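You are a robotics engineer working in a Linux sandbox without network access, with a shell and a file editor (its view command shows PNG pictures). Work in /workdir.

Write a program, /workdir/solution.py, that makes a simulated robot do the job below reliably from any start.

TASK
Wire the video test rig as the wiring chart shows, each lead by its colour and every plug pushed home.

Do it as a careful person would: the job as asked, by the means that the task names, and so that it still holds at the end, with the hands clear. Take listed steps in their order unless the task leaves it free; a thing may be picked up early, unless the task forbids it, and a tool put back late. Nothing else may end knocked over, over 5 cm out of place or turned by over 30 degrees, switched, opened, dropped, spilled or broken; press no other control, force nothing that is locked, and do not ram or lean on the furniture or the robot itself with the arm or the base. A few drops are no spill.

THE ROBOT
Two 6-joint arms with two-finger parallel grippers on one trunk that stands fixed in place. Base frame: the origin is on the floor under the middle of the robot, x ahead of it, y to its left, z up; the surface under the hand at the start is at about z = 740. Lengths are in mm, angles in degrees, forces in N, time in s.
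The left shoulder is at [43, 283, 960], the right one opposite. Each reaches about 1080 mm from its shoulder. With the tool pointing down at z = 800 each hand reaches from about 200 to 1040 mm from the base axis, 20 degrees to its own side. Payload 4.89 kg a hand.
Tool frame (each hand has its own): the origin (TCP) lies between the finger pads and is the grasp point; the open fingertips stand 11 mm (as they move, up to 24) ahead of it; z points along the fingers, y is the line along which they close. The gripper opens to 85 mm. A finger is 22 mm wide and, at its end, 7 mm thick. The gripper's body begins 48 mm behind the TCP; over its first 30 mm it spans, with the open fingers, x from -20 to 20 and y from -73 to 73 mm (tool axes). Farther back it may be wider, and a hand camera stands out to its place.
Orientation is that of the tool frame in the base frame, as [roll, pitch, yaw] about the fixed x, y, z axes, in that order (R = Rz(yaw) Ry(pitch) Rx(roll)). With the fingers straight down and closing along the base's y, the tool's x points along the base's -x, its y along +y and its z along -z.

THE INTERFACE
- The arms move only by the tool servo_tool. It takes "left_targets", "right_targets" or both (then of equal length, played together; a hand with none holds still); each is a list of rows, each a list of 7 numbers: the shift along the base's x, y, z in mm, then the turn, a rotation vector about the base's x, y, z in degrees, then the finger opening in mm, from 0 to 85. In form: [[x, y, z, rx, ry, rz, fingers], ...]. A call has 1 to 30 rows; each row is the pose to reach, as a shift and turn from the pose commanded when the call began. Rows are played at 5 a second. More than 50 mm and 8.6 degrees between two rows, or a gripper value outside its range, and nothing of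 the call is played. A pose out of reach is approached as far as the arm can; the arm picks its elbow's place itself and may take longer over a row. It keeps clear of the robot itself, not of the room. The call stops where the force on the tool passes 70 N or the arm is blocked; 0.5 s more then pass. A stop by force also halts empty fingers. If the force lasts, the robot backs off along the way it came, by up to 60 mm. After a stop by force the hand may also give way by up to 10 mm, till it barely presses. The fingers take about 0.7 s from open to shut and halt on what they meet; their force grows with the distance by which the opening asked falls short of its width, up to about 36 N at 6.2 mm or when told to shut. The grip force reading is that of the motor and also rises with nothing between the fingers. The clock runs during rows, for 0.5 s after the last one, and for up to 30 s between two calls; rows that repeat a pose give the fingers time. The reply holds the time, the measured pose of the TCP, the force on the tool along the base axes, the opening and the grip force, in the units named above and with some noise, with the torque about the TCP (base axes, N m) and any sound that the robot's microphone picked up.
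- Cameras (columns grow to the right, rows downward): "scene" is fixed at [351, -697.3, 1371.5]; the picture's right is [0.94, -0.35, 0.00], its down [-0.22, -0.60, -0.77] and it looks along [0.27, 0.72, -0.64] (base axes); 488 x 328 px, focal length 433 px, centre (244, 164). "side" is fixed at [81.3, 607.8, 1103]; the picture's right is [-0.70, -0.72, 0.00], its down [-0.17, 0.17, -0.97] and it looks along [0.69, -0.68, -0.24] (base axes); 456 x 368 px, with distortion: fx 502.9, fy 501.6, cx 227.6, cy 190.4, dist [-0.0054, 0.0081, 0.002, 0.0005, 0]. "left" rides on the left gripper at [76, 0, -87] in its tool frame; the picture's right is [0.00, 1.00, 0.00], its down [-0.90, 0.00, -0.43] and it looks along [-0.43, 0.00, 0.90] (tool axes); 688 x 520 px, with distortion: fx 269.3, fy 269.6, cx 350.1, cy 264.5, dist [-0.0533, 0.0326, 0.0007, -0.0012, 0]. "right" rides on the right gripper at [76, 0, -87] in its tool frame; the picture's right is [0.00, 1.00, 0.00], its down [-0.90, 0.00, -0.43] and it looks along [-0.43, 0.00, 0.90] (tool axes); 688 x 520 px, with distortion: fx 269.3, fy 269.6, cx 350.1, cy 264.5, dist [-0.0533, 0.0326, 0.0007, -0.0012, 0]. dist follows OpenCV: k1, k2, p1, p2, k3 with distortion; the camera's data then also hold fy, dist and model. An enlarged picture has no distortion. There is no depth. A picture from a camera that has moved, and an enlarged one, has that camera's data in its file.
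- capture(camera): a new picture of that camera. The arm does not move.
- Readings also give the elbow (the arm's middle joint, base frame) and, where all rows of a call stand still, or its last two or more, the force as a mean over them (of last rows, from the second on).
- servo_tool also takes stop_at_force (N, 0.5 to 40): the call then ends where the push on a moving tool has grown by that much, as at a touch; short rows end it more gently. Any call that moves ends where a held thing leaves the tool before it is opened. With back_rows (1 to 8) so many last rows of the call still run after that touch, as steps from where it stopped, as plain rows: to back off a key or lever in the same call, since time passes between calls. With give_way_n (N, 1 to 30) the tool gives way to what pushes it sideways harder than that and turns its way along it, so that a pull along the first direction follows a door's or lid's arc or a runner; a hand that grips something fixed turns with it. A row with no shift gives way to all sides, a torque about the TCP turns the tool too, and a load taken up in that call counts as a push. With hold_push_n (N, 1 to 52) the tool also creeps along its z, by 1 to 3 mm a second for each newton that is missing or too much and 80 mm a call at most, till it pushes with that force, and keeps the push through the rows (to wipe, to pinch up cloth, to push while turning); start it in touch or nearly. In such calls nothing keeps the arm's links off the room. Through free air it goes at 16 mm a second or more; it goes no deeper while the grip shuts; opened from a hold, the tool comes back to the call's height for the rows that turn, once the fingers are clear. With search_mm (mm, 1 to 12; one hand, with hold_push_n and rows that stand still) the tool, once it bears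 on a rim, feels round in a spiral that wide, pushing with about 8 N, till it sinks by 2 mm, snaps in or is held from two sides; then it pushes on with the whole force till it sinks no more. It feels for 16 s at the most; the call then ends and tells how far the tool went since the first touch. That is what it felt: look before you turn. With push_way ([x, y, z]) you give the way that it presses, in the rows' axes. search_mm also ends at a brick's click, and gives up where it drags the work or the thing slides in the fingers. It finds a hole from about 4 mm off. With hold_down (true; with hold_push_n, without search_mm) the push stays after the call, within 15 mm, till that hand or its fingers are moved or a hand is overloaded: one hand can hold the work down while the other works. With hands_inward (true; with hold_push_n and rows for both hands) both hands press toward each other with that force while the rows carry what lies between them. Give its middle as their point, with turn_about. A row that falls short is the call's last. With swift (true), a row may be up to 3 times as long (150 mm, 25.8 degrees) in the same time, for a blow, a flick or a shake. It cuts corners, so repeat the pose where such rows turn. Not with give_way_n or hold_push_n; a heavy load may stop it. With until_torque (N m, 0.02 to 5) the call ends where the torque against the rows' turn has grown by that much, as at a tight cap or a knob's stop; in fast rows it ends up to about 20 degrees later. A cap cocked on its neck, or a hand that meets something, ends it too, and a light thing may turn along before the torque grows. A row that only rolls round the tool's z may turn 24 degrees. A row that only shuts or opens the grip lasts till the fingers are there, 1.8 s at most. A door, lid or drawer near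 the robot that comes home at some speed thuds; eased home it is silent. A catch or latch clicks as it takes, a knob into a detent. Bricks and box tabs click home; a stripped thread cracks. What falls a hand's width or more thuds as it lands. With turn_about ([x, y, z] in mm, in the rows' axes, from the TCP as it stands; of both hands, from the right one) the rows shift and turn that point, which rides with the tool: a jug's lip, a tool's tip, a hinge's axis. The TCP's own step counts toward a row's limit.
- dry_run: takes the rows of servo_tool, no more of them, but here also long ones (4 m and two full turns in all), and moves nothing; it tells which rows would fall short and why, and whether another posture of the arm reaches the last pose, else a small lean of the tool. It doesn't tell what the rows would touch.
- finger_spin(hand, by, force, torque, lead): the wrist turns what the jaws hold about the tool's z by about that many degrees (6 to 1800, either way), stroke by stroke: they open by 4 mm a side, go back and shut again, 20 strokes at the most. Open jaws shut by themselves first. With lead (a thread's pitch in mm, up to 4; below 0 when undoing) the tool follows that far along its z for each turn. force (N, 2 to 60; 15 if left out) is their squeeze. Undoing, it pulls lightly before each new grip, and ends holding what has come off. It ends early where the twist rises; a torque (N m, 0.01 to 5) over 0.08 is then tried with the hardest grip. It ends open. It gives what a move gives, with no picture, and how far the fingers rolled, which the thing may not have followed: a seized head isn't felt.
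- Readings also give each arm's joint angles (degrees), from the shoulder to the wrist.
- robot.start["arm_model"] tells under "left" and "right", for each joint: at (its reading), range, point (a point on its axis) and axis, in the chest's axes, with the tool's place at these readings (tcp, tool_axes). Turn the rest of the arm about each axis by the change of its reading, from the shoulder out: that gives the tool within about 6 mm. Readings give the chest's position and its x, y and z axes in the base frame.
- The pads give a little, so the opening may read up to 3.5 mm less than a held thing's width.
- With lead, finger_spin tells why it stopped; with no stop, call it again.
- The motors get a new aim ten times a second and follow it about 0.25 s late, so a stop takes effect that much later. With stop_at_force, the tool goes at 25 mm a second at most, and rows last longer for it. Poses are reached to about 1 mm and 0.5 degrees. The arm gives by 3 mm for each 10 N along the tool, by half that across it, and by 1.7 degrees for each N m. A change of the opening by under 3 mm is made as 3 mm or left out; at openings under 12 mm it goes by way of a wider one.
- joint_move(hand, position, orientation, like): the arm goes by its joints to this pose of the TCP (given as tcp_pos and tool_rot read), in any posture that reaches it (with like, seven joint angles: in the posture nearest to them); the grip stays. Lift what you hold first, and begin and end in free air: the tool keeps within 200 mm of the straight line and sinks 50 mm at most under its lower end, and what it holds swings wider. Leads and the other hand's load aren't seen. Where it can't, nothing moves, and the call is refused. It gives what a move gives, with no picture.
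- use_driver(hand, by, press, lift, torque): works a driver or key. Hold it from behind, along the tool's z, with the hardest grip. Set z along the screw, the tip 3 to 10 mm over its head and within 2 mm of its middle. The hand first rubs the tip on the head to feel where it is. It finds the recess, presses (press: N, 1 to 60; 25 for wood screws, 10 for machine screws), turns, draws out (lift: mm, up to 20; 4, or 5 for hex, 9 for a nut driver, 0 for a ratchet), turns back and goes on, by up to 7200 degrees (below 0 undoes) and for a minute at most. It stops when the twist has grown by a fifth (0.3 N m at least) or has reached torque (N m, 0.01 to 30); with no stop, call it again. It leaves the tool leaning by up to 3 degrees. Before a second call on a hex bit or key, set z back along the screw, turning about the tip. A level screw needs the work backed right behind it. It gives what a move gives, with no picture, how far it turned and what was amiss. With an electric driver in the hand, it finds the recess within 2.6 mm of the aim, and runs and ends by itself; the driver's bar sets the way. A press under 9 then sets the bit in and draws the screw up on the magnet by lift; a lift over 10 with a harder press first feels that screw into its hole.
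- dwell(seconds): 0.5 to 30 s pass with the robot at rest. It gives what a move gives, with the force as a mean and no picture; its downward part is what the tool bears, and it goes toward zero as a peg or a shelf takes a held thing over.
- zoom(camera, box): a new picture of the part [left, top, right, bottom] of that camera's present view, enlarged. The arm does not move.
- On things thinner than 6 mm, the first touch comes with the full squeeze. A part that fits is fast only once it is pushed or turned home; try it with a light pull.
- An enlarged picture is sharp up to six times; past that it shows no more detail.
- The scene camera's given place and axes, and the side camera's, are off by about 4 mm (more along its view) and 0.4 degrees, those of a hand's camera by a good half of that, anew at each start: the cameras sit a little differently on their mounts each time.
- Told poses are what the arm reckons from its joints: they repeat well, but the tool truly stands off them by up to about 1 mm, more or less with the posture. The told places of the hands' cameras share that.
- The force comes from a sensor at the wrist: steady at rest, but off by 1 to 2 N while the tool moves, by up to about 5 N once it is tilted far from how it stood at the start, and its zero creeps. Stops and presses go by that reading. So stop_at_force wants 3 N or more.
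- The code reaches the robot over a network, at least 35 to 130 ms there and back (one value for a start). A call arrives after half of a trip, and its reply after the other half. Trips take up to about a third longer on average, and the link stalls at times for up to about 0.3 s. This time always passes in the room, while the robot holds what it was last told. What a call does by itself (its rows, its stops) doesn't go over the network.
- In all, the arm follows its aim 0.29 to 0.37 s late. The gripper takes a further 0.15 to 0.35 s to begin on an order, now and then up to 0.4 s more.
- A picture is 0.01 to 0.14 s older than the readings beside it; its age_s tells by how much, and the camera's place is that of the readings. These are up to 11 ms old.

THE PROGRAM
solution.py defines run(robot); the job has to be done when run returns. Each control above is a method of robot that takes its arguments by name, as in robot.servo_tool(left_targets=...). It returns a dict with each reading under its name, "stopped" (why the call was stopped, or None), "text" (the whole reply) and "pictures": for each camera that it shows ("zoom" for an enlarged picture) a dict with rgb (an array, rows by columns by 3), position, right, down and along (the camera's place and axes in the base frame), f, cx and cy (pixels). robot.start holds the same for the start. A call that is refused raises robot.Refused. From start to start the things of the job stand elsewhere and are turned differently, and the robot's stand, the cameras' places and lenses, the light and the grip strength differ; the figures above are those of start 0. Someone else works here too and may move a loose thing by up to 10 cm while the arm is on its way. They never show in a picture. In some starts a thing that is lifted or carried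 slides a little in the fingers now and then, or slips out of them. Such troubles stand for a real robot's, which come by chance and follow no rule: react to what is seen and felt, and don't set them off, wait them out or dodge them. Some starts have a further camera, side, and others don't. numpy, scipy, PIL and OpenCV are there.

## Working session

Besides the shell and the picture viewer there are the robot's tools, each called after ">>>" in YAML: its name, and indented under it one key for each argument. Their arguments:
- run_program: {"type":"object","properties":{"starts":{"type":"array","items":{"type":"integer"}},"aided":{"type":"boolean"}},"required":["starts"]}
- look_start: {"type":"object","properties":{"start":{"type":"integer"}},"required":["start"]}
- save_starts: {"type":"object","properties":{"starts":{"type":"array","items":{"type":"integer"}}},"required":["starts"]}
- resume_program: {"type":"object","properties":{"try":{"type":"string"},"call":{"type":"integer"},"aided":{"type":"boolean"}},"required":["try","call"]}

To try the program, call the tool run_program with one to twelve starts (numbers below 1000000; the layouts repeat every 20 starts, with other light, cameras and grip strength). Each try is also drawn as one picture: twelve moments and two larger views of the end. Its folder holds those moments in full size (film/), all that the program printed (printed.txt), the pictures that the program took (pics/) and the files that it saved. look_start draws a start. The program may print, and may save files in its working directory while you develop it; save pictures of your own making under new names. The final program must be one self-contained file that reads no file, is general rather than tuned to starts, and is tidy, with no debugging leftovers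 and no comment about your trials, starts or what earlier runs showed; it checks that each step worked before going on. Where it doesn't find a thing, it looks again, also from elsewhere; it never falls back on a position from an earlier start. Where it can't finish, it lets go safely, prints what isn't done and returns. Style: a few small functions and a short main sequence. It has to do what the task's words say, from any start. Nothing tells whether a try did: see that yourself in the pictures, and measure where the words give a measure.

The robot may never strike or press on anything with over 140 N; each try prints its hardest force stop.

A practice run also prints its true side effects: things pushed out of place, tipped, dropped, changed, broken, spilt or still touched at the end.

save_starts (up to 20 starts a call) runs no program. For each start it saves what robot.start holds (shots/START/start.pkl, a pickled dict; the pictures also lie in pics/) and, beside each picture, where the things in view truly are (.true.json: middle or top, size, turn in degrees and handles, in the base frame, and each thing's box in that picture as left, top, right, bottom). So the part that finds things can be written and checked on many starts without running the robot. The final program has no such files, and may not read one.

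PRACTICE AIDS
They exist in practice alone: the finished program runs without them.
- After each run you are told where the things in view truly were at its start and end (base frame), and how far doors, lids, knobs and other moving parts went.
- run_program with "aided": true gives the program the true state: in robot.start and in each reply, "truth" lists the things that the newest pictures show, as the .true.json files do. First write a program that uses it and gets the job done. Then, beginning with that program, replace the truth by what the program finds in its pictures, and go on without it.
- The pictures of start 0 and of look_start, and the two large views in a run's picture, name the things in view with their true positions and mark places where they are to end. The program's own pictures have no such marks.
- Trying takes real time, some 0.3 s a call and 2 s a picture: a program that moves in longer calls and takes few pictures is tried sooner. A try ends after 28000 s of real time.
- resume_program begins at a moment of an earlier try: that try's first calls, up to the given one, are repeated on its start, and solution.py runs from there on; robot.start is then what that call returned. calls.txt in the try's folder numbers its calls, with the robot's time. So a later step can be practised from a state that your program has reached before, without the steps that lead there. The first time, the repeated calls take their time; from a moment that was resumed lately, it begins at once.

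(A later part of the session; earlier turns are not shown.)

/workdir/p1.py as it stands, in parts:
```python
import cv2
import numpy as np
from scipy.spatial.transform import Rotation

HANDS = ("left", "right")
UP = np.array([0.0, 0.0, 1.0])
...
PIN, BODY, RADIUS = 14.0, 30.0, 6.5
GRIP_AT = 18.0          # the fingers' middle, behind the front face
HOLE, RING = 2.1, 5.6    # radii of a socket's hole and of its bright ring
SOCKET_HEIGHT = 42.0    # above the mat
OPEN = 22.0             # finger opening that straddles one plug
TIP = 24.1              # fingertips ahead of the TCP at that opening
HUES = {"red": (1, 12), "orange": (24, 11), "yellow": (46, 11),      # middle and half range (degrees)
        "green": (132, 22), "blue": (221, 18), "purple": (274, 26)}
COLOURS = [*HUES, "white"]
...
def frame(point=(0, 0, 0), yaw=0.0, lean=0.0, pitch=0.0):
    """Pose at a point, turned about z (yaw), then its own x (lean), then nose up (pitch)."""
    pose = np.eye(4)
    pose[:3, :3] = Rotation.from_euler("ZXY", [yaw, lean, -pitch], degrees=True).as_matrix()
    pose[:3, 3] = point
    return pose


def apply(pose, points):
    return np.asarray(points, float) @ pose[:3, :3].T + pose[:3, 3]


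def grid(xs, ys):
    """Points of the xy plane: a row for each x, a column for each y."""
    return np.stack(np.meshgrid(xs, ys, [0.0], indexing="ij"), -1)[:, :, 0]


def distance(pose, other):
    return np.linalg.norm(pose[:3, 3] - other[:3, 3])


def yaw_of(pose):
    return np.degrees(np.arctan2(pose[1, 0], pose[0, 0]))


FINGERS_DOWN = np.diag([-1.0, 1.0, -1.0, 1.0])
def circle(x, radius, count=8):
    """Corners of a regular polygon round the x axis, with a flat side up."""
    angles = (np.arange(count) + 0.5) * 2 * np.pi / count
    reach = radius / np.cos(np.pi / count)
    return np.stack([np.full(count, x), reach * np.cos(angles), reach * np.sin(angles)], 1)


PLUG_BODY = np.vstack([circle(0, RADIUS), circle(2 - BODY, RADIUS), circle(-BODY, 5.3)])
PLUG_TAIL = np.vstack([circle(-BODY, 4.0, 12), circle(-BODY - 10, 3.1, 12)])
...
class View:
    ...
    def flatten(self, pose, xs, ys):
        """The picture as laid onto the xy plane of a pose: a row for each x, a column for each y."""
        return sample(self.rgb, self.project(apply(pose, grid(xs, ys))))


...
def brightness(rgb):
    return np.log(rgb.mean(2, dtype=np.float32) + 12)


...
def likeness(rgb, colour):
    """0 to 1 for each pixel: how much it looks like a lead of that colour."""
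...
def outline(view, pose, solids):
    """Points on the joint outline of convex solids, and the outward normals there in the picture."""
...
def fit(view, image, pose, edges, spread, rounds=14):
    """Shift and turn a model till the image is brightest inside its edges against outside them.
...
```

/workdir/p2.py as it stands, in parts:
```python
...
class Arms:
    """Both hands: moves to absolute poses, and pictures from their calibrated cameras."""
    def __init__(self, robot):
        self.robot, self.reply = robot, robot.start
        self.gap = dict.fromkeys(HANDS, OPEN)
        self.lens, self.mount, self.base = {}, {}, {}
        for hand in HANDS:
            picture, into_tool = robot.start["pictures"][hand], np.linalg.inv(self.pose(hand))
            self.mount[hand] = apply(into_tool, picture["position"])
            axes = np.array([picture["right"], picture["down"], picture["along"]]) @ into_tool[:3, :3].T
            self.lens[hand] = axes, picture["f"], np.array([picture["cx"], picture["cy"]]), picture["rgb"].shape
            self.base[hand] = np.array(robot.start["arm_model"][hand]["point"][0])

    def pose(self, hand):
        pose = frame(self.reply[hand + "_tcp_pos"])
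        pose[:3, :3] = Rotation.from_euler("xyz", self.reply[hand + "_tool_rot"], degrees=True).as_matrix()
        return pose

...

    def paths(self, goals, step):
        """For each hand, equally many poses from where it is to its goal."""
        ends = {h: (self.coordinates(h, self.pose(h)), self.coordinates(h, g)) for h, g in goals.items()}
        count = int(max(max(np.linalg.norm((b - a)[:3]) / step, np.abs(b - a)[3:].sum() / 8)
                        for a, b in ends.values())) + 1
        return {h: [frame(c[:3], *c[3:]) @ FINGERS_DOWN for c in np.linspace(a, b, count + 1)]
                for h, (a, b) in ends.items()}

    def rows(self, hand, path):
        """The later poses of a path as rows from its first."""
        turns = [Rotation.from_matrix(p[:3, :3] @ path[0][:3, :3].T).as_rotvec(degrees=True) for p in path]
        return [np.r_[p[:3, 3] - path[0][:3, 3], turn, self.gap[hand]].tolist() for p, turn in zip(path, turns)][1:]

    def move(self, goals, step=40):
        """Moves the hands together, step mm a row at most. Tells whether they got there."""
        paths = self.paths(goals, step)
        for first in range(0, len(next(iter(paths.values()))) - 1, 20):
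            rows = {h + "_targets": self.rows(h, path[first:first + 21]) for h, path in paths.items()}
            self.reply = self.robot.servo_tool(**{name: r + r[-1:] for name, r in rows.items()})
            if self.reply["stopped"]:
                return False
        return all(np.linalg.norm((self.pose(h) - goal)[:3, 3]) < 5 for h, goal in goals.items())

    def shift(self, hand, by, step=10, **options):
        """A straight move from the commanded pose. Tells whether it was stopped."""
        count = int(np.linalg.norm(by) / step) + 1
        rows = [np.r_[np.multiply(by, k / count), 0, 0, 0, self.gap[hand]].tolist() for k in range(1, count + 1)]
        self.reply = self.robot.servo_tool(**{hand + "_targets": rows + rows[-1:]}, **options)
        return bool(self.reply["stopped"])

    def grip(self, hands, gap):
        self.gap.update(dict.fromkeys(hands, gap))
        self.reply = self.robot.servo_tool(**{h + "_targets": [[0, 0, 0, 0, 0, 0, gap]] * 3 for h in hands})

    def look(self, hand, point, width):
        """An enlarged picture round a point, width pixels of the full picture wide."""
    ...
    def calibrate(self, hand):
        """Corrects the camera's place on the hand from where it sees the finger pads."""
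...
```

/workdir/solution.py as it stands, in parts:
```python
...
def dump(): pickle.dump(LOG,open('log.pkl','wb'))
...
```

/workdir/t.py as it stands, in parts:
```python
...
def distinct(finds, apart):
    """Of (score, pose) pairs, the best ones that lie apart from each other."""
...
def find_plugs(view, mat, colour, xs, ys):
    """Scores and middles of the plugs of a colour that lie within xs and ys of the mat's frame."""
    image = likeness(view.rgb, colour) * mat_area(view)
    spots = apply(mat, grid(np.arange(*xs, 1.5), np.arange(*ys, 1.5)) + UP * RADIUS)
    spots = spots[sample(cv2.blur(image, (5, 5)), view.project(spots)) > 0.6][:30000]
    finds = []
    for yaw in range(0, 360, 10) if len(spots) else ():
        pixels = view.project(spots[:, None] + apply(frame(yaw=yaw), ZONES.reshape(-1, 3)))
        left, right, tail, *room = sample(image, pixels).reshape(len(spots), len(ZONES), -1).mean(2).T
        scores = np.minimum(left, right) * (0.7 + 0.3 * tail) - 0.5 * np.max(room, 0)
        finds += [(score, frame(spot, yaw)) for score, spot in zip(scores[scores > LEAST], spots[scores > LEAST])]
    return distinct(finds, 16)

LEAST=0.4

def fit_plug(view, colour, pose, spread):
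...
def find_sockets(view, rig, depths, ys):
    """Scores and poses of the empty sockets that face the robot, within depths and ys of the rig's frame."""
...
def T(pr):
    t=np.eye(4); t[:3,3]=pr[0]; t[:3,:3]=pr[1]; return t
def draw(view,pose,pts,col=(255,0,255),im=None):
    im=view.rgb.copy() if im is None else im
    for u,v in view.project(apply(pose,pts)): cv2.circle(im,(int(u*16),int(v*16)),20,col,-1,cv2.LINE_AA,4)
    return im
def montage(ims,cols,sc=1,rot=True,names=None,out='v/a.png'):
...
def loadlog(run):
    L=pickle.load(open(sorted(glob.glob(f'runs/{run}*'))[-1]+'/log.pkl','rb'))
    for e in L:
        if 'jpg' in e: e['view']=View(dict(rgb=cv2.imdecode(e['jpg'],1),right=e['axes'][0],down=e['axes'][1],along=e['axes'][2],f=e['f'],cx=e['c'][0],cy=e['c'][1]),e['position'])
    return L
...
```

```bash
cd /workdir && python - <<'E'
s=open('p3.py').read()
s=s.replace('scores > LEAST','scores > 0.5').replace('''    return distinct(finds, 16)

LEAST=0.4
''','''    return distinct(finds, 28)

''')
s+='''

def fit_socket(view, pose, spread):
    """The pose of a socket refined by its ring and hole, and how clearly they show."""
    (ring, outward), (hole, inward) = (outline(view, pose, [circle(0, r, 16)]) for r in (RING, HOLE))
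    return fit(view, brightness(view.rgb), pose, (np.vstack([ring, hole]), np.vstack([outward, -inward])), spread)


def read_chart(view, ys):
    """The colour that the chart gives to each socket, whose places ys run from left to right."""
    size = int(view.focal / 140) * 2 + 1
    disc, dots = cv2.getStructuringElement(cv2.MORPH_ELLIPSE, (size, size)), []
    for colour in HUES:
        blobs = cv2.morphologyEx((likeness(view.rgb, colour) > 0.5).astype(np.uint8), cv2.MORPH_OPEN, disc)
        for _, _, width, height, area, u, v in np.hstack(cv2.connectedComponentsWithStats(blobs)[2:])[1:]:
            if max(width, height) < 2.2 * size:
                dots.append((u, v, colour))
    row = np.median([v for _, v, _ in dots or [(0, 0, 0)]])
    dots = sorted((dot for dot in dots if abs(dot[1] - row) < 3 * size), reverse=True)
    colours = [colour for _, _, colour in dots]
    if sorted(colours) != sorted(2 * list(HUES)):
        return None
    # White dots don't show on the paper: they are the two that the drawing, made to scale, leaves over.
    for place in min(combinations(range(len(ys)), 2),
                     key=lambda pair: np.polyfit([u for u, _, _ in dots], np.delete(ys, pair), 1, full=True)[1][0]):
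        colours.insert(place, "white")
    return colours
'''
open('p3.py','w').write(s)
s=open('p1.py').read()
s=s.replace('import cv2\n','from dataclasses import dataclass\nfrom itertools import combinations, product\n\nimport cv2\n').replace('import numpy as np\n','import numpy as np\nfrom numpy.linalg import inv, norm\n').replace('np.linalg.','')
s=s.replace('HANDS = ("left", "right")','HANDS = {"left": 1, "right": -1}      # and the sign of y on their side')
s=s.replace('GRIP_AT = 18.0 ','GRIP_AT = 16.0 ')
open('p1.py','w').write(s)
s=open('p2.py').read().replace('np.linalg.','')
s=s.replace('''            self.reply = self.robot.servo_tool(**{name: r + r[-1:] for name, r in rows.items()})
            if self.reply["stopped"]:
                return False''','''            if self.servo(**{name: r + r[-1:] for name, r in rows.items()}):
                return False''')
s=s.replace('''        self.reply = self.robot.servo_tool(**{hand + "_targets": rows + rows[-1:]}, **options)
        return bool(self.reply["stopped"])''','''        return self.servo(**{hand + "_targets": rows + rows[-1:]}, **options)''')
s=s.replace('''        self.reply = self.robot.servo_tool(**{h + "_targets": [[0, 0, 0, 0, 0, 0, gap]] * 3 for h in hands})
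''','''        self.servo(**{h + "_targets": [[0, 0, 0, 0, 0, 0, gap]] * 3 for h in hands})

    def holds(self, hand):
        return self.gap[hand] == 0 and abs(self.reply[hand + "_finger_gap"] - 2 * RADIUS) < 2

    def reaches(self, hand, goal):
        path = self.paths({hand: goal}, 400, 60)[hand]
        return "short" not in self.robot.dry_run(**{hand + "_targets": self.rows(hand, path)})["text"]
''')
s=s.replace('''    def move(self, goals''','''    def servo(self, **arguments):
        """Plays rows, counts the snaps that were heard, and tells whether the call was stopped."""
        self.reply = self.robot.servo_tool(**arguments)
        self.snaps += "snap" in self.reply["text"]
        return bool(self.reply["stopped"])

    def move(self, goals''')
s=s.replace('self.robot, self.reply = robot, robot.start','self.robot, self.reply, self.snaps = robot, robot.start, 0')
s=s.replace('def paths(self, goals, step):','def paths(self, goals, step, turn=8):').replace('.sum() / 8)','.sum() / turn)')
open('p2.py','w').write(s)
E
cat > p4.py <<'E'


# ---------------------------------------------------------------- the survey
# The rig's frame lies on the mat below the row of sockets, with x into the boxes and y to the left.

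class Failure(Exception):
    """A step that the job can't do without has not worked."""


@dataclass
class Socket:
    pose: np.ndarray
    colour: str
    filled: bool = False


def look_both(arms, rig, place, pitch, aim):
    """Pictures from both hands, held at a place left of the rig's middle and at its mirror image."""
    arms.move({hand: rig @ frame(np.multiply(place, (1, side, 1)), pitch=pitch) @ FINGERS_DOWN
               for hand, side in HANDS.items()})
    return [arms.look(hand, apply(rig, np.multiply(aim, (1, side, 1))), 410) for hand, side in HANDS.items()]


def feel_mat(arms, rig, view):
    """The mat's height, by a light touch on its barest place."""
    xs, ys = np.arange(-200, -40), np.arange(0, 320)
    bare = np.pad(likeness(view.flatten(rig, xs, ys), "mat") > 0.5, 1).astype(np.uint8)
    i, j = np.unravel_index(cv2.distanceTransform(bare, cv2.DIST_L2, 5).argmax(), bare.shape)
    arms.move({"left": rig @ frame((xs[i - 1], ys[j - 1], TIP + 45)) @ FINGERS_DOWN})
    if not any(arms.shift("left", -40 * UP, 2, stop_at_force=4) for _ in range(3)):
        raise Failure("the mat was not felt")
    height = arms.pose("left")[2, 3] - TIP
    arms.shift("left", 100 * UP, 40)
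    return height


def find_mat(arms):
    """A first frame for the rig: on the mat, at the middle of the hindmost lead."""
    table = frame((0, 0, TABLE))
    for x, y in (640, 200), (540, 300), (740, 160):
        views = look_both(arms, table, (x, y, 460), 5, (x + 40, y - 30, 0))
        if not all([arms.calibrate(hand) for hand in HANDS]):
            continue
        leads = [distinct([find for view in views for find in find_plugs(view, table, colour, (300, 1100), (-650, 650))
                           if find[0] > 0.85], 50) for colour in COLOURS]
        ends = np.array([[pose[:3, 3] for _, pose in lead] for lead in leads if len(lead) == 2])
        if len(ends) >= 4:
            along = ends[:, 0] - ends[:, 1]
            rig = frame(yaw=np.degrees(np.median(np.arctan(-along[:, 0] / along[:, 1]))))
            middles = apply(inv(rig), ends.mean(1))
            rig = rig @ frame((middles[:, 0].max(), middles[:, 1].mean(), TABLE))
            rig[2, 3] = feel_mat(arms, rig, views[0])
            return rig
    raise Failure("the leads were not found")


def find_row(arms, mat):
    """The rig's frame and the poses of all sockets, from left to right."""
    finds = []
    for place in (-100, 170, 190), (-130, 230, 220), (-150, 120, 200):
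        for view in look_both(arms, mat, place, 25, (10, place[1], SOCKET_HEIGHT)):
            finds += find_sockets(view, mat, (-60, 120), (-420, 420))
        points = np.array([pose[:3, 3] for _, pose in distinct(finds, 15)[:2 * len(COLOURS)]])
        if len(points) == 2 * len(COLOURS):
            x, y, _ = apply(inv(mat), points).T
            slope, depth = np.polyfit(y, x, 1)
            middle = (y.max() + y.min()) / 2
            rig = mat @ frame((depth + slope * middle, middle, 0), -np.degrees(np.arctan(slope)))
            return rig, [frame(point, yaw_of(rig)) for point in points[np.argsort(-y)]]
    raise Failure("not all sockets were found")


def survey(arms):
    """The rig's frame, and its sockets with the colours that the chart gives them."""
    rig, poses = find_row(arms, find_mat(arms))
    for x, z in (-150, 330), (-200, 380), (-130, 280):
        arms.move({"left": rig @ frame((x, 30, z), pitch=62) @ FINGERS_DOWN,
                   "right": rig @ frame((-150, -280, 250)) @ FINGERS_DOWN})
        colours = read_chart(arms.look("left", apply(rig, (200, 30, 260)), 330), [(inv(rig) @ p)[1, 3] for p in poses])
        if colours:
            return rig, [Socket(pose, colour) for pose, colour in zip(poses, colours)]
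    raise Failure("the chart could not be read")


# ---------------------------------------------------------------- picking up

def clearance(tool, gap, points):
    """The least distance of points from the gripper, taken as a set of boxes."""
    # x from and to, half the width in y, and from and to above the fingertips
    back, front, half, low, high = np.array([
        (-11, 11, gap / 2 + 7, 0, 6), (-12, 12, gap / 2 + 13.5, 6, 42), (-14, 14, gap / 2 + 36, 42, 62),
        (-12, 12, 57, 62, 78), (-12, 12, 66, 78, 102), (-20, 20, 40, 62, 120), (-38, 38, 40, 120, 300),
        (0, 95, 18, 100, 160)]).T[..., None]
    x, y, z = apply(inv(tool), points).T
    return np.max([back - x, x - front, abs(y) - half, low - (TIP - z), (TIP - z) - high], 0).min(initial=99)


def grasps(rig, plug, solid, cords):
    """Tool poses and openings that take a plug off the mat, the best first.

    Next to the boxes the hand comes in turned, and the plug swings into line as the fingers shut.
    """
    options = []
    for twist, lean, pitch in product(range(-36, 37, 6), (-8, -4, 0, 4, 8), (5, 15, 22, 30)):
        gap, tips = OPEN + 0.3 * abs(twist), plug @ frame((-GRIP_AT, 0, 0), twist, lean, pitch)
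        lowest = apply(tips, grid((-9, 9), (-gap / 2 - 6, gap / 2 + 6)))[..., 2].min()
        tool = tips @ frame(UP * (TIP + (rig[2, 3] - lowest) / tips[2, 2])) @ FINGERS_DOWN
        cost = (0.03 * abs(twist) + 0.15 * abs(lean) + 0.05 * abs(pitch - 15)
                - min(clearance(tool, gap, solid), 6) - 0.4 * min(clearance(tool, gap, cords), 2))
        options.append((cost, tool, gap))
    return [(tool, gap) for _, tool, gap in sorted(options, key=lambda option: option[0])]


def obstacles(view, rig, sockets, colour, plug):
    """Points on the boxes' fronts and the plugs in them, and points on other leads round a plug."""
    wall = grid(np.arange(0, 160, 5), (inv(rig) @ plug)[1, 3] + np.arange(-120, 121, 5))
    solid = [apply(rig @ frame(pitch=90), wall.reshape(-1, 3))]
    solid += [apply(s.pose, circle(x, RADIUS)) for s in sockets if s.filled for x in range(-45, 0, 5)]
    xs, ys = np.arange(-50, 20), np.arange(-35, 36)
    flat = view.flatten(plug, xs, ys)
    others = cv2.blur(np.max([likeness(flat, c) for c in COLOURS if c != colour], 0), (3, 3)) > 0.7
    points = grid(xs, ys)[others]
    return np.vstack(solid), apply(plug, points[(abs(points[:, 1]) > 3)] - 2 * UP)


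def hover(middle):
    """The tool pose that has the camera straight above a plug's middle."""
    return middle @ frame((70, 0, 180)) @ FINGERS_DOWN


def pick(arms, rig, sockets, colour, hand, middle):
    """Takes the plug below the hand. Returns its pose in the tool's frame, or None."""
    view = arms.look(hand, middle[:3, 3], 150)
    near = find_plugs(view, frame((*middle[:2, 3], rig[2, 3])), colour, (-35, 35), (-35, 35))
    if not near:
        return None
    plug, contrast = fit_plug(view, colour, near[0][1] @ frame((BODY / 2, 0, 0)), (2, 2, 0, 0, 0, 6))
    if contrast < 0.35:
        return None
    tool, gap = grasps(rig, plug, *obstacles(view, rig, sockets, colour, plug))[0]
    arms.gap[hand], down = gap, tool[:3, 2]
    if not (arms.move({hand: tool @ frame(-110 * UP)}) and arms.move({hand: tool @ frame(-40 * UP)})):
        return None
    arms.shift(hand, (tool - arms.pose(hand))[:3, 3] + 3 * down, 2, stop_at_force=4)
    if distance(tool, arms.pose(hand)) < 3.5:
        arms.shift(hand, 0.7 * UP)
        arms.grip([hand], 0)
        if arms.holds(hand):
            tool = arms.pose(hand)
            x, _, z = apply(inv(tool) @ plug, (-GRIP_AT, 0, 0))
            pitch = np.degrees(np.arctan2(-tool[2, 0], -tool[2, 2]))
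            return frame((x, 0, z)) @ FINGERS_DOWN @ frame(pitch=-pitch) @ frame((GRIP_AT, 0, 0))
        arms.grip([hand], gap)
    arms.shift(hand, -110 * down, 30)
    return None


# ---------------------------------------------------------------- plugging in

def before(socket, held, lean, gap, above=0):
    """The tool pose that has the held plug's tip a gap before a socket."""
    return socket.pose @ frame((-PIN - gap, 0, above), lean=lean) @ inv(held)


def line_up(arms, hand, held, socket, lean):
    """Measures the held plug and its socket in the same pictures. Returns the plug's pose in the hand."""
    for _ in range(4):
        arms.move({hand: before(socket, held, lean, STANDOFF)}, 20)
        tool = arms.pose(hand)
        view = arms.look(hand, apply(tool @ held, (-4, 0, 0)), 130)
        plug, plug_contrast = fit_plug(view, socket.colour, tool @ held, (3, 0.3, 1, 0, 4, 0.5))
        ring, ring_contrast = fit_socket(view, socket.pose, (3, 3, 1.5, 0, 0, 0))
        if min(plug_contrast, ring_contrast) > 0.25:
            held, socket.pose = inv(tool) @ plug, ring
            if abs((inv(ring) @ plug)[1, 3]) < 1.5:
                return held
    return None


def insert(arms, hand, held, socket, lean):
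    """Pushes the held plug home. Tells whether it snapped in."""
    forward = socket.pose[:3, 0]
    for rise in 0, 0, 1.5, -1.5, 3, -3:
        held = line_up(arms, hand, held, socket, lean)
        if held is None:
            return False
        for gap in 10, 6, 3:
            arms.move({hand: before(socket, held, lean, gap, rise)}, 5)
        snaps = arms.snaps
        arms.shift(hand, 14 * forward, 1, stop_at_force=8)
        depth = (inv(socket.pose) @ arms.pose(hand) @ held)[0, 3] + PIN
        if depth > 3:
            arms.shift(hand, (PIN + 8 - depth) * forward, 1, stop_at_force=22)
            return arms.snaps > snaps
        arms.shift(hand, -10 * forward)
    return False


def let_go(arms, hand):
    arms.grip([hand], 19)
    arms.shift(hand, -110 * arms.pose(hand)[:3, 2], 25)
    arms.gap[hand] = OPEN


def find_loose(arms, rig, colour, count):
    """The middles of up to count loose plugs of a colour, from left to right."""
    finds = []
    for place in (-130, 190, 250), (-60, 260, 300), (-170, 120, 300):
        for view in look_both(arms, rig, place, -5, (-140, place[1], 0)):
            finds += find_plugs(view, rig, colour, (-330, -14), (-420, 420))
        best = distinct(finds, 28)[:count]
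        if len(best) == count and best[-1][0] > 0.65:
            break
    return sorted((pose for _, pose in best), key=lambda pose: -(inv(rig) @ pose)[1, 3])


def wire(arms, rig, sockets, colour):
    empty = [s for s in sockets if s.colour == colour and not s.filled]
    middles = dict(zip(HANDS, find_loose(arms, rig, colour, len(empty))))
    goals = dict(zip(HANDS, empty))
    arms.move({hand: hover(middle) for hand, middle in middles.items()})
    held = {hand: pick(arms, rig, sockets, colour, hand, middle) for hand, middle in middles.items()}
    if any(h is None for h in held.values()):
        raise Failure("pick")
    arms.move({hand: frame(85 * UP) @ arms.pose(hand) for hand in held}, 20)
    back = max((inv(rig) @ arms.pose(hand) @ held[hand])[0, 3] for hand in held) + 250
    arms.move({hand: frame(15 * UP - back * rig[:3, 0]) @ arms.pose(hand) for hand in held}, 25)
    y = {hand: (inv(rig) @ goals[hand].pose)[1, 3] for hand in held}
    first, second = sorted(held, key=lambda hand: -HANDS[hand] * y[hand])
    wait = dict(y)
    wait[second] = y[first] + HANDS[second] * max(210, abs(y[first] - y[second]))
    leans = {hand: next((lean for lean in -HANDS[hand] * np.array([0, 8, 16, 24])
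                         if arms.reaches(hand, before(goals[hand], held[hand], lean, -PIN - 10, 60))), 0) for hand in held}
    for x, z in (-190, 230), (-PIN - STANDOFF, 120):
        arms.move({hand: rig @ frame((x, wait[hand], z), lean=leans[hand]) @ inv(held[hand]) for hand in held}, 30)
    for hand in first, second:
        arms.move({hand: before(goals[hand], held[hand], leans[hand], STANDOFF, 80)}, 30)
        goals[hand].filled = insert(arms, hand, held[hand], goals[hand], leans[hand])
        if not goals[hand].filled:
            raise Failure("insert")
        let_go(arms, hand)
        if hand == first:
            arms.move({hand: rig @ frame((-130, y[second] + HANDS[hand] * max(210, abs(y[first] - y[second])), 250)) @ FINGERS_DOWN})


STANDOFF = 22
TABLE = 745


def run(robot):
    arms = Arms(robot)
    rig, sockets = survey(arms)
    for colour in "blue", "green", "yellow", "red", "white", "purple", "orange":
        wire(arms, rig, sockets, colour)
    look_both(arms, rig, (-130, 190, 250), -5, (-140, 190, 0))
E
cat > hook.py <<'E'


# ---- debugging hooks (development only)
import pickle, time, sys, traceback
np.set_printoptions(precision=1,suppress=True,linewidth=200)
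LOG=[]; CTX={}
def _now(): return CTX['arms'].reply['time'] if 'arms' in CTX else 0
def say(*a): print('%5.0f'%_now(),*a)
def _rel(p): return inv(CTX['rig'])@p if 'rig' in CTX else p
def _ang(p): y,l,q=Rotation.from_matrix(p[:3,:3]).as_euler('ZXY',degrees=True); return np.array([y,l,-q])
_init=Arms.__init__
def _i(self,robot): _init(self,robot); CTX['arms']=self
Arms.__init__=_i
_look=Arms.look
def _l(self,hand,point,width):
    v=_look(self,hand,point,width); v.n=len(LOG)
    LOG.append(dict(who=sys._getframe(1).f_code.co_name,hand=hand,tool=self.pose(hand),gap=self.reply[hand+'_finger_gap'],point=np.array(point),t=self.reply['time'],
        jpg=cv2.imencode('.png',v.rgb)[1],position=v.position.copy(),axes=v.axes,f=v.focal,c=v.centre,fits=[]))
    return v
Arms.look=_l
_servo=Arms.servo
def _s(self,**k):
    st=_servo(self,**k); r=self.reply; CTX['calls']=CTX.get('calls',0)+1
    f=sys._getframe(1); who=f.f_code.co_name
    while f.f_back and who in('move','shift','grip','<genexpr>','<dictcomp>'): f=f.f_back; who=f.f_code.co_name
    hs=[h for h in HANDS if h+'_targets' in k]
    extra=[l[:110] for l in r['text'].split('\n') if not l.startswith(('left','right','chest','time')) and 'changed by as much' not in l]
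    LOG.append(dict(who='servo',by=who,t=r['time'],tool={h:self.pose(h) for h in hs},F={h:r[h+'_ft_force'] for h in hs},stop=r['stopped'],extra=extra,sf=k.get('stop_at_force')))
    big=max(norm(r[h+'_ft_force']) for h in hs)>7
    if extra or big or (k.get('stop_at_force') and who not in('feel_mat',)):
        say('  ',who,*['%s %s F%s g%.1f'%(h[0],_rel(self.pose(h))[:3,3],np.array(r[h+'_ft_force']),r[h+'_finger_gap']) for h in hs],'STOP' if st else '',*extra)
    return st
Arms.servo=_s
_move=Arms.move
def _m(self,goals,*a,**k):
    ok=_move(self,goals,*a,**k)
    if not ok: say('   MOVE SHORT in',sys._getframe(1).f_code.co_name,{h:(self.pose(h)-g)[:3,3] for h,g in goals.items()})
    return ok
Arms.move=_m
_fp=fit_plug
def fit_plug(view,colour,pose,spread):
    p,c=_fp(view,colour,pose,spread); d=inv(pose)@p
    LOG[view.n]['fits'].append(('plug',colour,pose,p,c))
    say('   #%d plug %s c%.2f d%s a%s at %s'%(view.n,colour,c,d[:3,3],_ang(d),_rel(p)[:3,3])); return p,c
_fs=fit_socket
def fit_socket(view,pose,spread):
    p,c=_fs(view,pose,spread); d=inv(pose)@p
    LOG[view.n]['fits'].append(('ring',None,pose,p,c))
    say('   #%d ring c%.2f d%s at %s'%(view.n,c,d[:3,3],_rel(p)[:3,3])); return p,c
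_sv=survey
def survey(arms):
    rig,sockets=_sv(arms); CTX['rig']=rig; CTX['sockets']=sockets
    say('rig',rig[:3,3],'%.1f'%yaw_of(rig),arms.mount,''.join(s.colour[0] for s in sockets)); say(np.array([_rel(s.pose)[:2,3] for s in sockets]).T)
    LOG.append(dict(who='rig',rig=rig,sockets=[(s.pose.copy(),s.colour) for s in sockets],mount=dict(arms.mount))); return rig,sockets
_gr=grasps
def grasps(rig,plug,solid,cords):
    g=_gr(rig,plug,solid,cords); t,gap=g[0][:2]
    say('   grasp',_ang(inv(plug)@t@FINGERS_DOWN),'gap %.0f clear %.1f cords %.1f'%(gap,clearance(t,gap,solid),clearance(t,gap,cords)),'goal',_rel(t)[:3,3]); return g
def _trace(name):
    f=globals()[name]
    def g(*a,**k):
        say(name,*[x for x in a if isinstance(x,str)],*[x.colour for x in a if isinstance(x,Socket)],*[x for x in a if isinstance(x,(int,np.integer))])
        r=f(*a,**k)
        if r is None or r is False: say('  ->',name,r)
        return r
    globals()[name]=g
for _n in('wire','pick','insert'): _trace(_n)
_run=run
def run(robot):
    try: _run(robot)
    except Exception: traceback.print_exc(file=sys.stdout)
    finally:
        say('END'); pickle.dump(LOG,open('log.pkl','wb'))
E
cat p1.py p3.py dbg.py > t.py && cat >> t.py <<'E'
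ys=[334,290,220,188,156,124,92,60,-8,-40,-72,-104,-150,-262]
for r in ('008_start2','008_start7','008_start10'):
    L=loadlog(r); V=[e for e in L if 'view' in e]
    print(read_chart(V[8]['view'],ys))
E
python t.py; cat p1.py p2.py p3.py p4.py hook.py > solution.py; python -c "import solution"
```

```text
['white', 'orange', 'white', 'orange', 'red', 'green', 'blue', 'yellow', 'yellow', 'green', 'blue', 'red', 'purple', 'purple']
None
None
```

```bash
cd /workdir && cat p1.py p3.py dbg.py > t.py && cat >> t.py <<'E'
ims=[]
for r in ('008_start2','008_start7','008_start10'):
    L=loadlog(r); V=[e for e in L if 'view' in e]; v=V[8]['view']
    crop=v.rgb[150:310,90:520]
    ims+=[crop,np.max([likeness(crop,c) for c in HUES],0)]
    hsv=cv2.cvtColor(v.rgb.astype(np.float32)/255,cv2.COLOR_RGB2HSV); print(np.median(hsv[60:100,150:250].reshape(-1,3),0))
montage(ims,2,sc=1.7)
E
python t.py
```

```text
[53.33  0.11  1.  ]
[42.5   0.1   0.95]
[48.33  0.13  1.  ]
```

View /workdir/v/a.png

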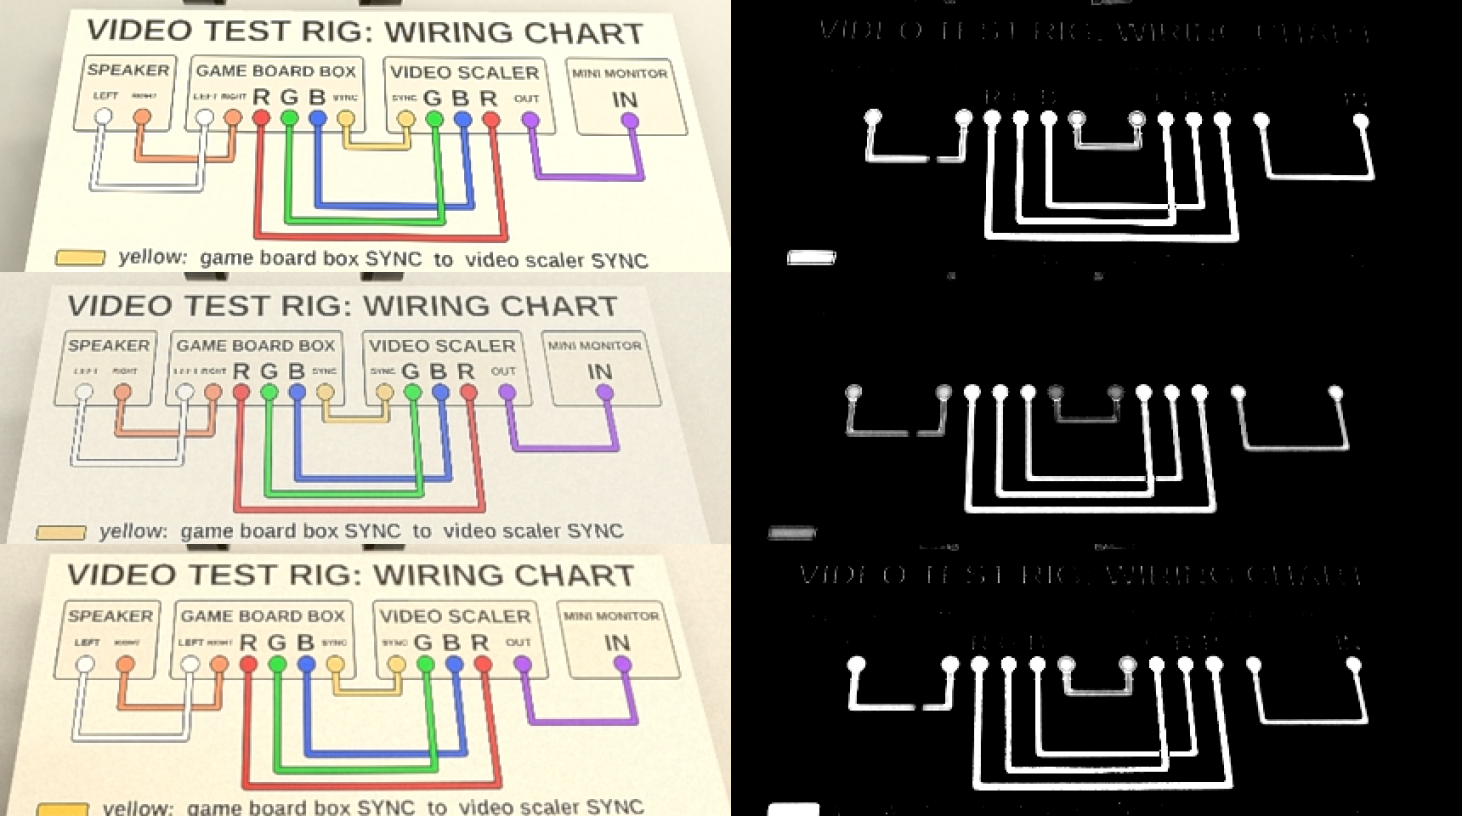

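```bash
cd /workdir && python - <<'E'
s=open('p3.py').read()
a=s.index('def read_chart')
s=s[:a]+'''def read_chart(view, ys):
    """The colour that the chart gives to each socket, whose places ys run from left to right."""
    size = int(view.focal / 140) * 2 + 1
    balanced = (cv2.blur(view.rgb, (3, 3)) / np.median(view.rgb, (0, 1))).astype(np.float32)
    blobs = cv2.morphologyEx((np.ptp(balanced, axis=2) > 0.14).astype(np.uint8), cv2.MORPH_OPEN,
                             cv2.getStructuringElement(cv2.MORPH_ELLIPSE, (size, size)))
    boxes, middles = cv2.connectedComponentsWithStats(blobs)[2:]
    dots = middles[boxes[:, 2:4].max(1) < 2.4 * size].round().astype(int)
    dots = max((dots[abs(dots[:, 1] - v) < 1.5 * size] for _, v in dots), key=len, default=[])
    if len(dots) != 2 * len(HUES):
        return None
    us, vs = dots[np.argsort(-dots[:, 0])].T
    hues = (cv2.cvtColor(balanced, cv2.COLOR_RGB2HSV)[vs, us, 0] + 30) % 360
    if np.diff(np.sort(hues))[::2].max() > 12:
        return None
    colours = [COLOURS[rank // 2] for rank in np.argsort(np.argsort(hues))]
    # White dots don't show on the paper: they are the two that the drawing, made to scale, leaves over.
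    for place in min(combinations(range(len(ys)), 2),
                     key=lambda pair: np.polyfit(us, np.delete(ys, pair), 1, full=True)[1][0]):
        colours.insert(place, "white")
    return colours
'''
open('p3.py','w').write(s)
E
cat p1.py p3.py dbg.py > t.py && cat >> t.py <<'E'
ys=[334,290,220,188,156,124,92,60,-8,-40,-72,-104,-150,-262]
for r in ('008_start2','008_start7','008_start10'):
    L=loadlog(r); V=[e for e in L if 'view' in e]
    print(read_chart(V[8]['view'],ys))
E
python t.py; cat p1.py p2.py p3.py p4.py hook.py > solution.py; python -c "import solution"
```

```text
None
['white', 'orange', 'white', 'orange', 'red', 'green', 'blue', 'yellow', 'yellow', 'green', 'blue', 'red', 'purple', 'purple']
None
```

```bash
cd /workdir && cat p1.py p3.py dbg.py > t.py && cat >> t.py <<'E'
ims=[]
for r in ('008_start2','008_start7','008_start10'):
    L=loadlog(r); V=[e for e in L if 'view' in e]; view=V[8]['view']
    size = int(view.focal / 140) * 2 + 1
    balanced = (cv2.blur(view.rgb, (3, 3)) / np.median(view.rgb, (0, 1))).astype(np.float32)
    m=np.ptp(balanced, axis=2)
    blobs = cv2.morphologyEx((m > 0.14).astype(np.uint8), cv2.MORPH_OPEN,cv2.getStructuringElement(cv2.MORPH_ELLIPSE, (size, size)))
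    ims+=[m[150:310,90:520]*1.5,blobs[150:310,90:520]*255]
montage(ims,2,sc=1.5)
E
python t.py
```

```text
(no output)
```

View /workdir/v/a.png

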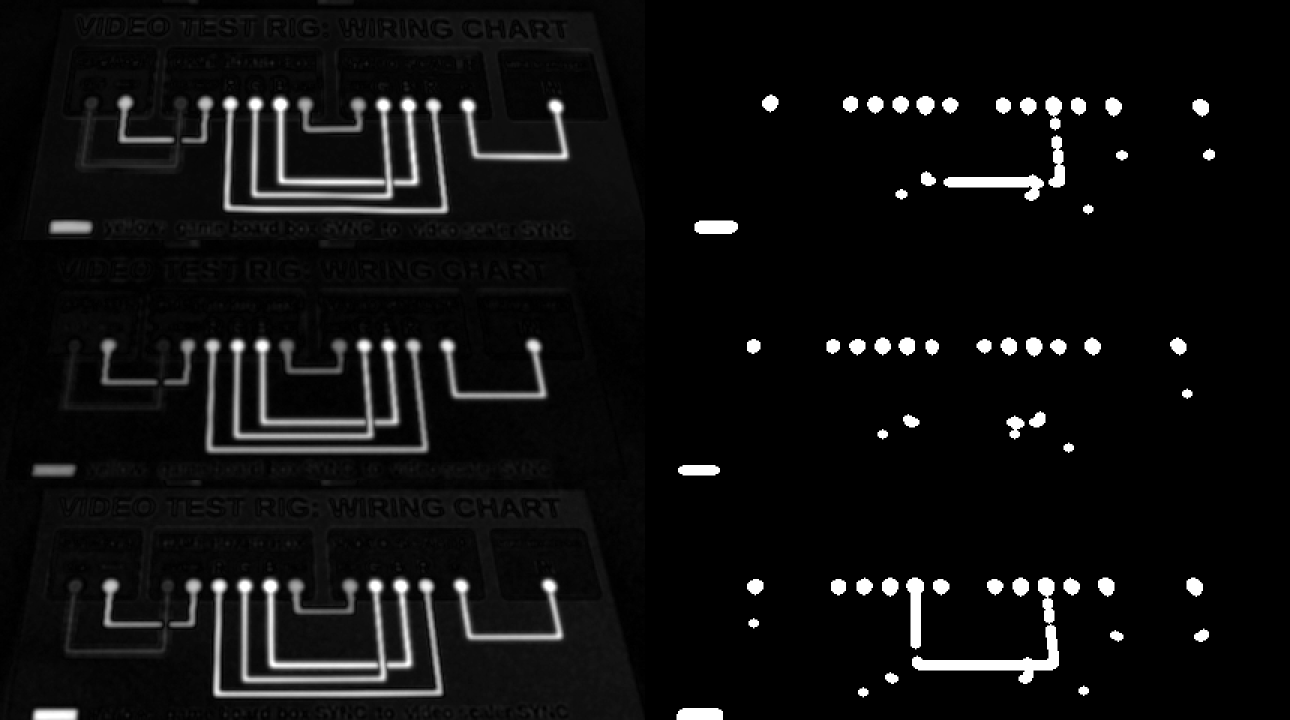

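```bash
cd /workdir && python - <<'E'
s=open('p3.py').read()
a=s.index('def read_chart')
s=s[:a]+'''def chart_dots(view):
    """Columns and hues of the chart's row of coloured dots, from left to right, or None."""
    balanced = (cv2.blur(view.rgb, (3, 3)) / np.median(view.rgb, (0, 1))).astype(np.float32)
    chroma, hue = np.ptp(balanced, axis=2), (cv2.cvtColor(balanced, cv2.COLOR_RGB2HSV)[..., 0] + 30) % 360
    for least, size in product((0.2, 0.14), (9, 7, 11)):
        disc = cv2.getStructuringElement(cv2.MORPH_ELLIPSE, (size, size))
        strong = (chroma > np.maximum(least, cv2.dilate(chroma, disc) / 2)).astype(np.uint8)
        boxes, middles = cv2.connectedComponentsWithStats(cv2.morphologyEx(strong, cv2.MORPH_OPEN, disc))[2:]
        dots = middles[boxes[:, 2:4].max(1) < 2.4 * size].round().astype(int)
        dots = max((dots[abs(dots[:, 1] - v) < size] for _, v in dots), key=len, default=[])
        if len(dots) == 2 * len(HUES):
            us, vs = dots[np.argsort(-dots[:, 0])].T
            if np.diff(np.sort(hue[vs, us]))[::2].max() < 12:
                return us, hue[vs, us]
    return None


def read_chart(columns, hues, ys):
    """The colour that the chart gives to each socket, whose places ys run from left to right."""
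    colours = [COLOURS[rank // 2] for rank in np.argsort(np.argsort(hues))]
    # White dots hardly show on the paper: they are the two that the drawing, made to scale, leaves over.
    for place in min(combinations(range(len(ys)), 2),
                     key=lambda pair: np.polyfit(columns, np.delete(ys, pair), 1, full=True)[1][0]):
        colours.insert(place, "white")
    return colours
'''
open('p3.py','w').write(s)
s=open('p4.py').read()
s=s.replace('''        colours = read_chart(arms.look("left", apply(rig, (200, 30, 260)), 330), [(inv(rig) @ p)[1, 3] for p in poses])
        if colours:
''','''        dots = chart_dots(arms.look("left", apply(rig, (200, 30, 260)), 330))
        if dots:
            colours = read_chart(*dots, [(inv(rig) @ pose)[1, 3] for pose in poses])
''')
open('p4.py','w').write(s)
E
cat p1.py p3.py dbg.py > t.py && cat >> t.py <<'E'
ys=[334,290,220,188,156,124,92,60,-8,-40,-72,-104,-150,-262]
for r in ('008_start2','008_start7','008_start10'):
    L=loadlog(r); V=[e for e in L if 'view' in e]
    d=chart_dots(V[8]['view']); print(d and ''.join(c[0] for c in read_chart(*d,ys)), d and d[1].round())
E
python t.py; cat p1.py p2.py p3.py p4.py hook.py > solution.py; python -c "import solution"
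```

```text
woworgbyygbrpp [ 47.  47.  28. 157. 256.  75.  76. 157. 256.  28. 298. 298.]
woworgbyygbrpp [ 44.  44.  28. 159. 259.  71.  70. 158. 259.  27. 296. 295.]
woworgbyygbrpp [ 49.  48.  29. 158. 257.  76.  76. 158. 258.  29. 297. 297.]
```

>>> run_program:
  starts: [16]

```text
start 16: the program ran to its end; ended at 76 s after 45 calls; force stops 0; side effects: none; picture: runs/009_start16/film.png
truly, at the start (base frame, mm): video lead middle [692.0, 98.0, 753.0]; jack plug middle [692.0, 330.0, 756.0], turned -59.0 degrees; jack plug middle [692.0, -134.0, 756.0], turned -20.0 degrees; audio lead middle [661.0, -48.0, 753.0]; jack plug middle [661.0, 184.0, 756.0], turned -62.0 degrees; jack plug middle [661.0, -280.0, 756.0], turned -53.0 degrees; video lead middle [630.0, 86.0, 753.0]; jack plug middle [630.0, 318.0, 756.0], turned -62.0 degrees; jack plug middle [630.0, -146.0, 756.0], turned -53.0 degrees; video lead middle [599.0, -34.0, 753.0]; jack plug middle [599.0, 198.0, 756.0], turned -63.0 degrees; jack plug middle [599.0, -266.0, 756.0], turned -32.0 degrees; audio lead middle [568.0, 104.0, 753.0]; jack plug middle [568.0, 336.0, 756.0], turned -40.0 degrees; jack plug middle [568.0, -128.0, 756.0], turned -24.0 degrees; video lead middle [537.0, -46.0, 753.0]
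truly, at the end (base frame, mm): video lead middle [684.0, 104.0, 753.0]; jack plug middle [701.0, 334.0, 756.0], turned 152.0 degrees; jack plug middle [695.0, -128.0, 756.0], turned 22.0 degrees; audio lead middle [661.0, -48.0, 753.0]; jack plug middle [661.0, 184.0, 756.0], turned 3.0 degrees; jack plug middle [661.0, -280.0, 756.0], turned 166.0 degrees; video lead middle [630.0, 86.0, 753.0]; jack plug middle [630.0, 318.0, 756.0], turned 175.0 degrees; jack plug middle [630.0, -146.0, 756.0], turned 6.0 degrees; video lead middle [599.0, -34.0, 753.0]; jack plug middle [599.0, 198.0, 756.0], turned -179.0 degrees; jack plug middle [599.0, -266.0, 756.0], turned -3.0 degrees; audio lead middle [568.0, 104.0, 753.0]; jack plug middle [568.0, 336.0, 756.0], turned -113.0 degrees; jack plug middle [568.0, -128.0, 756.0], turned -4.0 degrees; video lead middle [537.0, -46.0, 753.0]
   28 rig [730.4  36.5 749.6] 0.1 {'left': array([ 75.8,  -1.8, -87.1]), 'right': array([ 74.4,   0.2, -87.2])} woworgbyygbrpp
   28 [[  -0.4    0.2   -0.1   -0.2   -0.3    0.3    0.1    0.     0.5    0.3    0.2    0.1   -0.1   -0.6]
 [ 295.   252.   182.   150.5  119.    87.5   56.    24.   -46.5  -78.  -110.  -141.5 -185.  -295. ]]
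   28 wire blue
   35 pick blue left
   35    #19 plug blue c0.57 d[-1.8  0.2 -0. ] a[ 0.3 -0.   0. ] at [-38.2 306.7   6.5]
   35    grasp [-36.  -8.  30.] gap 33 clear 5.2 cords 99.0 goal [-48.1 282.2  28.2]
   44    pick l [-46.8 282.3  28.1] F[0.4 2.9 0.9] g32.8 STOP
   47 pick blue right
   47    #25 plug blue c0.57 d[-1.7 -0.6  0. ] a[-0.4  0.   0. ] at [ -38.6 -180.3    6.5]
   47    grasp [36.  8. 30.] gap 33 clear 5.2 cords -1.1 goal [ -48.3 -155.8   28.2]
   56    pick r [ -47.9 -155.8   28.2] F[0.5 0.2 0.1] g32.4 STOP
   61    _m l [-46.7 282.2  74. ] F[1.  2.  0.6] g0.0 r [ -48.  -156.1   70.4] F[ 0.6 -0.4 -1.4] g0.0 STOP stopped in row 3 (right hand): the held thing left the tool; the commanded pose is now the measured one
   61    MOVE SHORT in wire {'left': array([  0.4,   0.7, -44.2]), 'right': array([  0. ,  -1.5, -45.6])}
   70 insert right blue 0
   72    #37 plug blue c0.00 d[-0. -0. -0.] a[-0.  0.  0.] at [ -35.7 -110.2   41.8]
   72    #37 ring c0.14 d[ 2.6  5.  -6.2] at [   2.8 -105.    35.8]
   73    #39 plug blue c0.00 d[-0. -0. -0.] a[-0.  0.  0.] at [ -35.7 -109.9   41.9]
   73    #39 ring c0.15 d[ 4.2  5.1 -6.7] at [   4.4 -104.9   35.3]
   74    #41 plug blue c0.00 d[-0. -0. -0.] a[-0.  0.  0.] at [ -35.8 -110.2   42.8]
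   74    #41 ring c0.14 d[ 2.4  4.7 -5.4] at [   2.6 -105.3   36.6]
   76    #43 plug blue c0.00 d[-0. -0. -0.] a[-0.  0.  0.] at [ -35.7 -110.3   41.9]
   76    #43 ring c0.15 d[-3.7  4.3 -4. ] at [  -3.5 -105.7   38. ]
   76   -> insert False
Traceback (most recent call last):
  File "solution.py", line 671, in run
    try: _run(robot)
         ~~~~^^^^^^^
  File "solution.py", line 600, in run
    wire(arms, rig, sockets, colour)
    ~~~~^^^^^^^^^^^^^^^^^^^^^^^^^^^^
  File "solution.py", line 664, in g
    r=f(*a,**k)
  File "solution.py", line 586, in wire
    raise Failure("insert")
<run_path>.Failure: insert
   76 END
```

View /workdir/runs/009_start16/film.png

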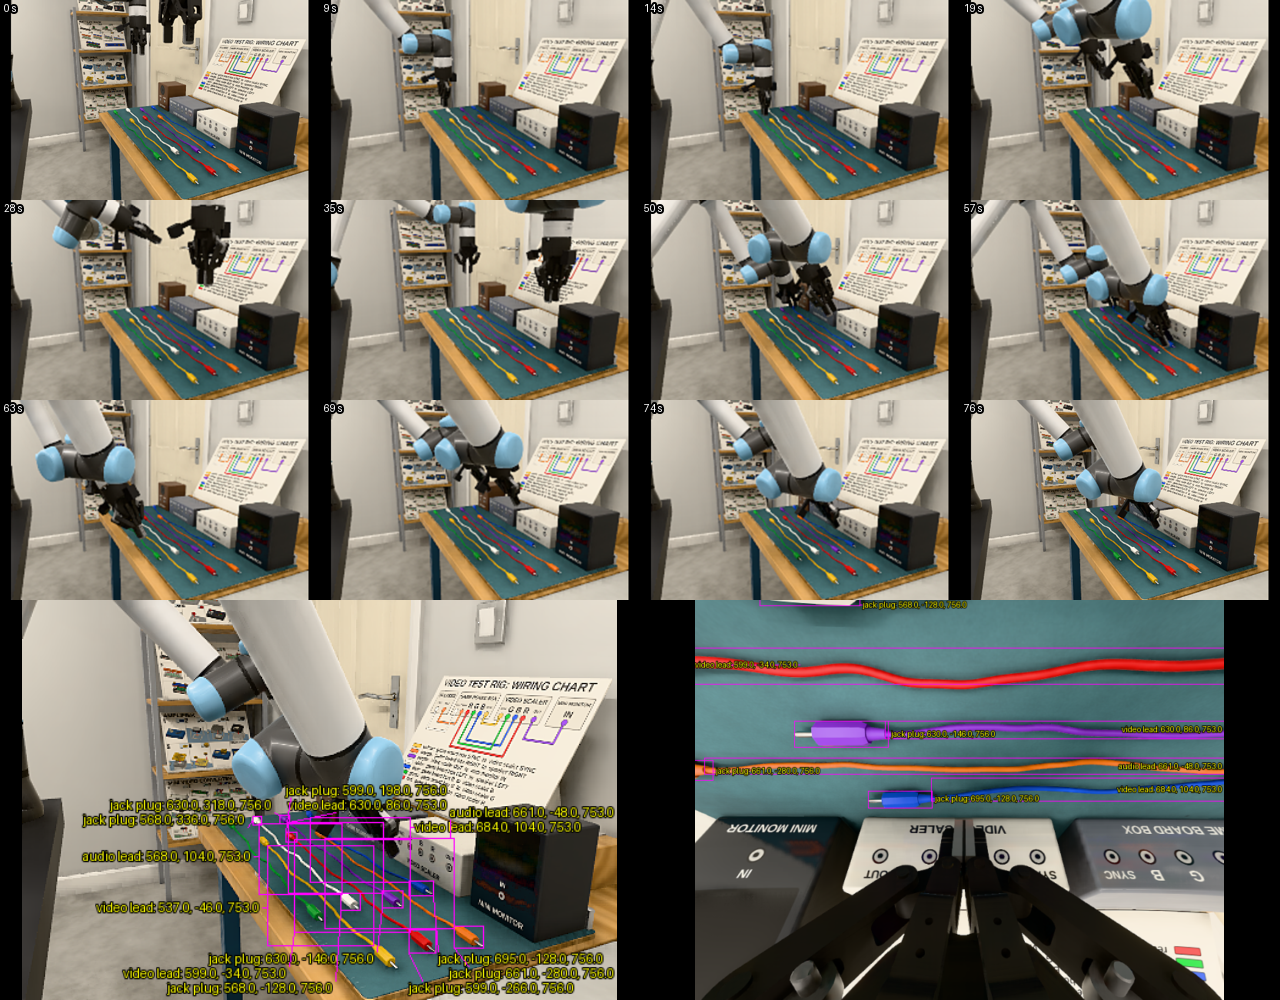

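```bash
cd /workdir && cat runs/009_start16/calls.txt | cut -c1-130 | sed -n 15,36p; ls runs/009_start16/film; cat p1.py p3.py dbg.py > t.py && cat >> t.py <<'E'
L=loadlog('009'); V=[e for e in L if 'view' in e]
print([(e['who'],e['hand']) for e in V])
ims=[]
for e in V:
    if e['who'] in('pick','line_up','survey'):
        im=e['view'].rgb.copy()
        for k,c,p0,p,con in e['fits']:
            pts=outline(e['view'],p,[PLUG_BODY,PLUG_TAIL])[0] if k=='plug' else np.vstack([circle(0,RING,16),circle(0,HOLE,8)])
            draw(e['view'],p,pts,im=im)
        ims.append(im)
montage(ims[:4],2,sc=0.9)
E
python t.py
```

```text
15 31.0 s servo_tool
16 31.0 s zoom
17 31.1 s zoom
18 34.7 s servo_tool
19 34.8 s zoom
20 37.9 s servo_tool
21 39.3 s servo_tool
22 44.5 s servo_tool
23 45.6 s servo_tool
24 47.4 s servo_tool
25 47.4 s zoom
26 50.2 s servo_tool
27 51.5 s servo_tool
28 56.5 s servo_tool
29 57.7 s servo_tool
30 59.6 s servo_tool
31 60.7 s servo_tool
32 63.4 s servo_tool
33 63.5 s dry_run
34 63.6 s dry_run
35 66.3 s servo_tool
36 68.6 s servo_tool
00_0s.png
01_9s.png
02_14s.png
03_19s.png
04_28s.png
05_35s.png
06_50s.png
07_57s.png
08_63s.png
09_69s.png
10_74s.png
11_76s.png
[('look_both', 'left'), ('look_both', 'right'), ('calibrate', 'left'), ('calibrate', 'right'), ('look_both', 'left'), ('look_both', 'right'), ('survey', 'left'), ('look_both', 'left'), ('look_both', 'right'), ('pick', 'left'), ('pick', 'right'), ('line_up', 'right'), ('line_up', 'right'), ('line_up', 'right'), ('line_up', 'right')]
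```

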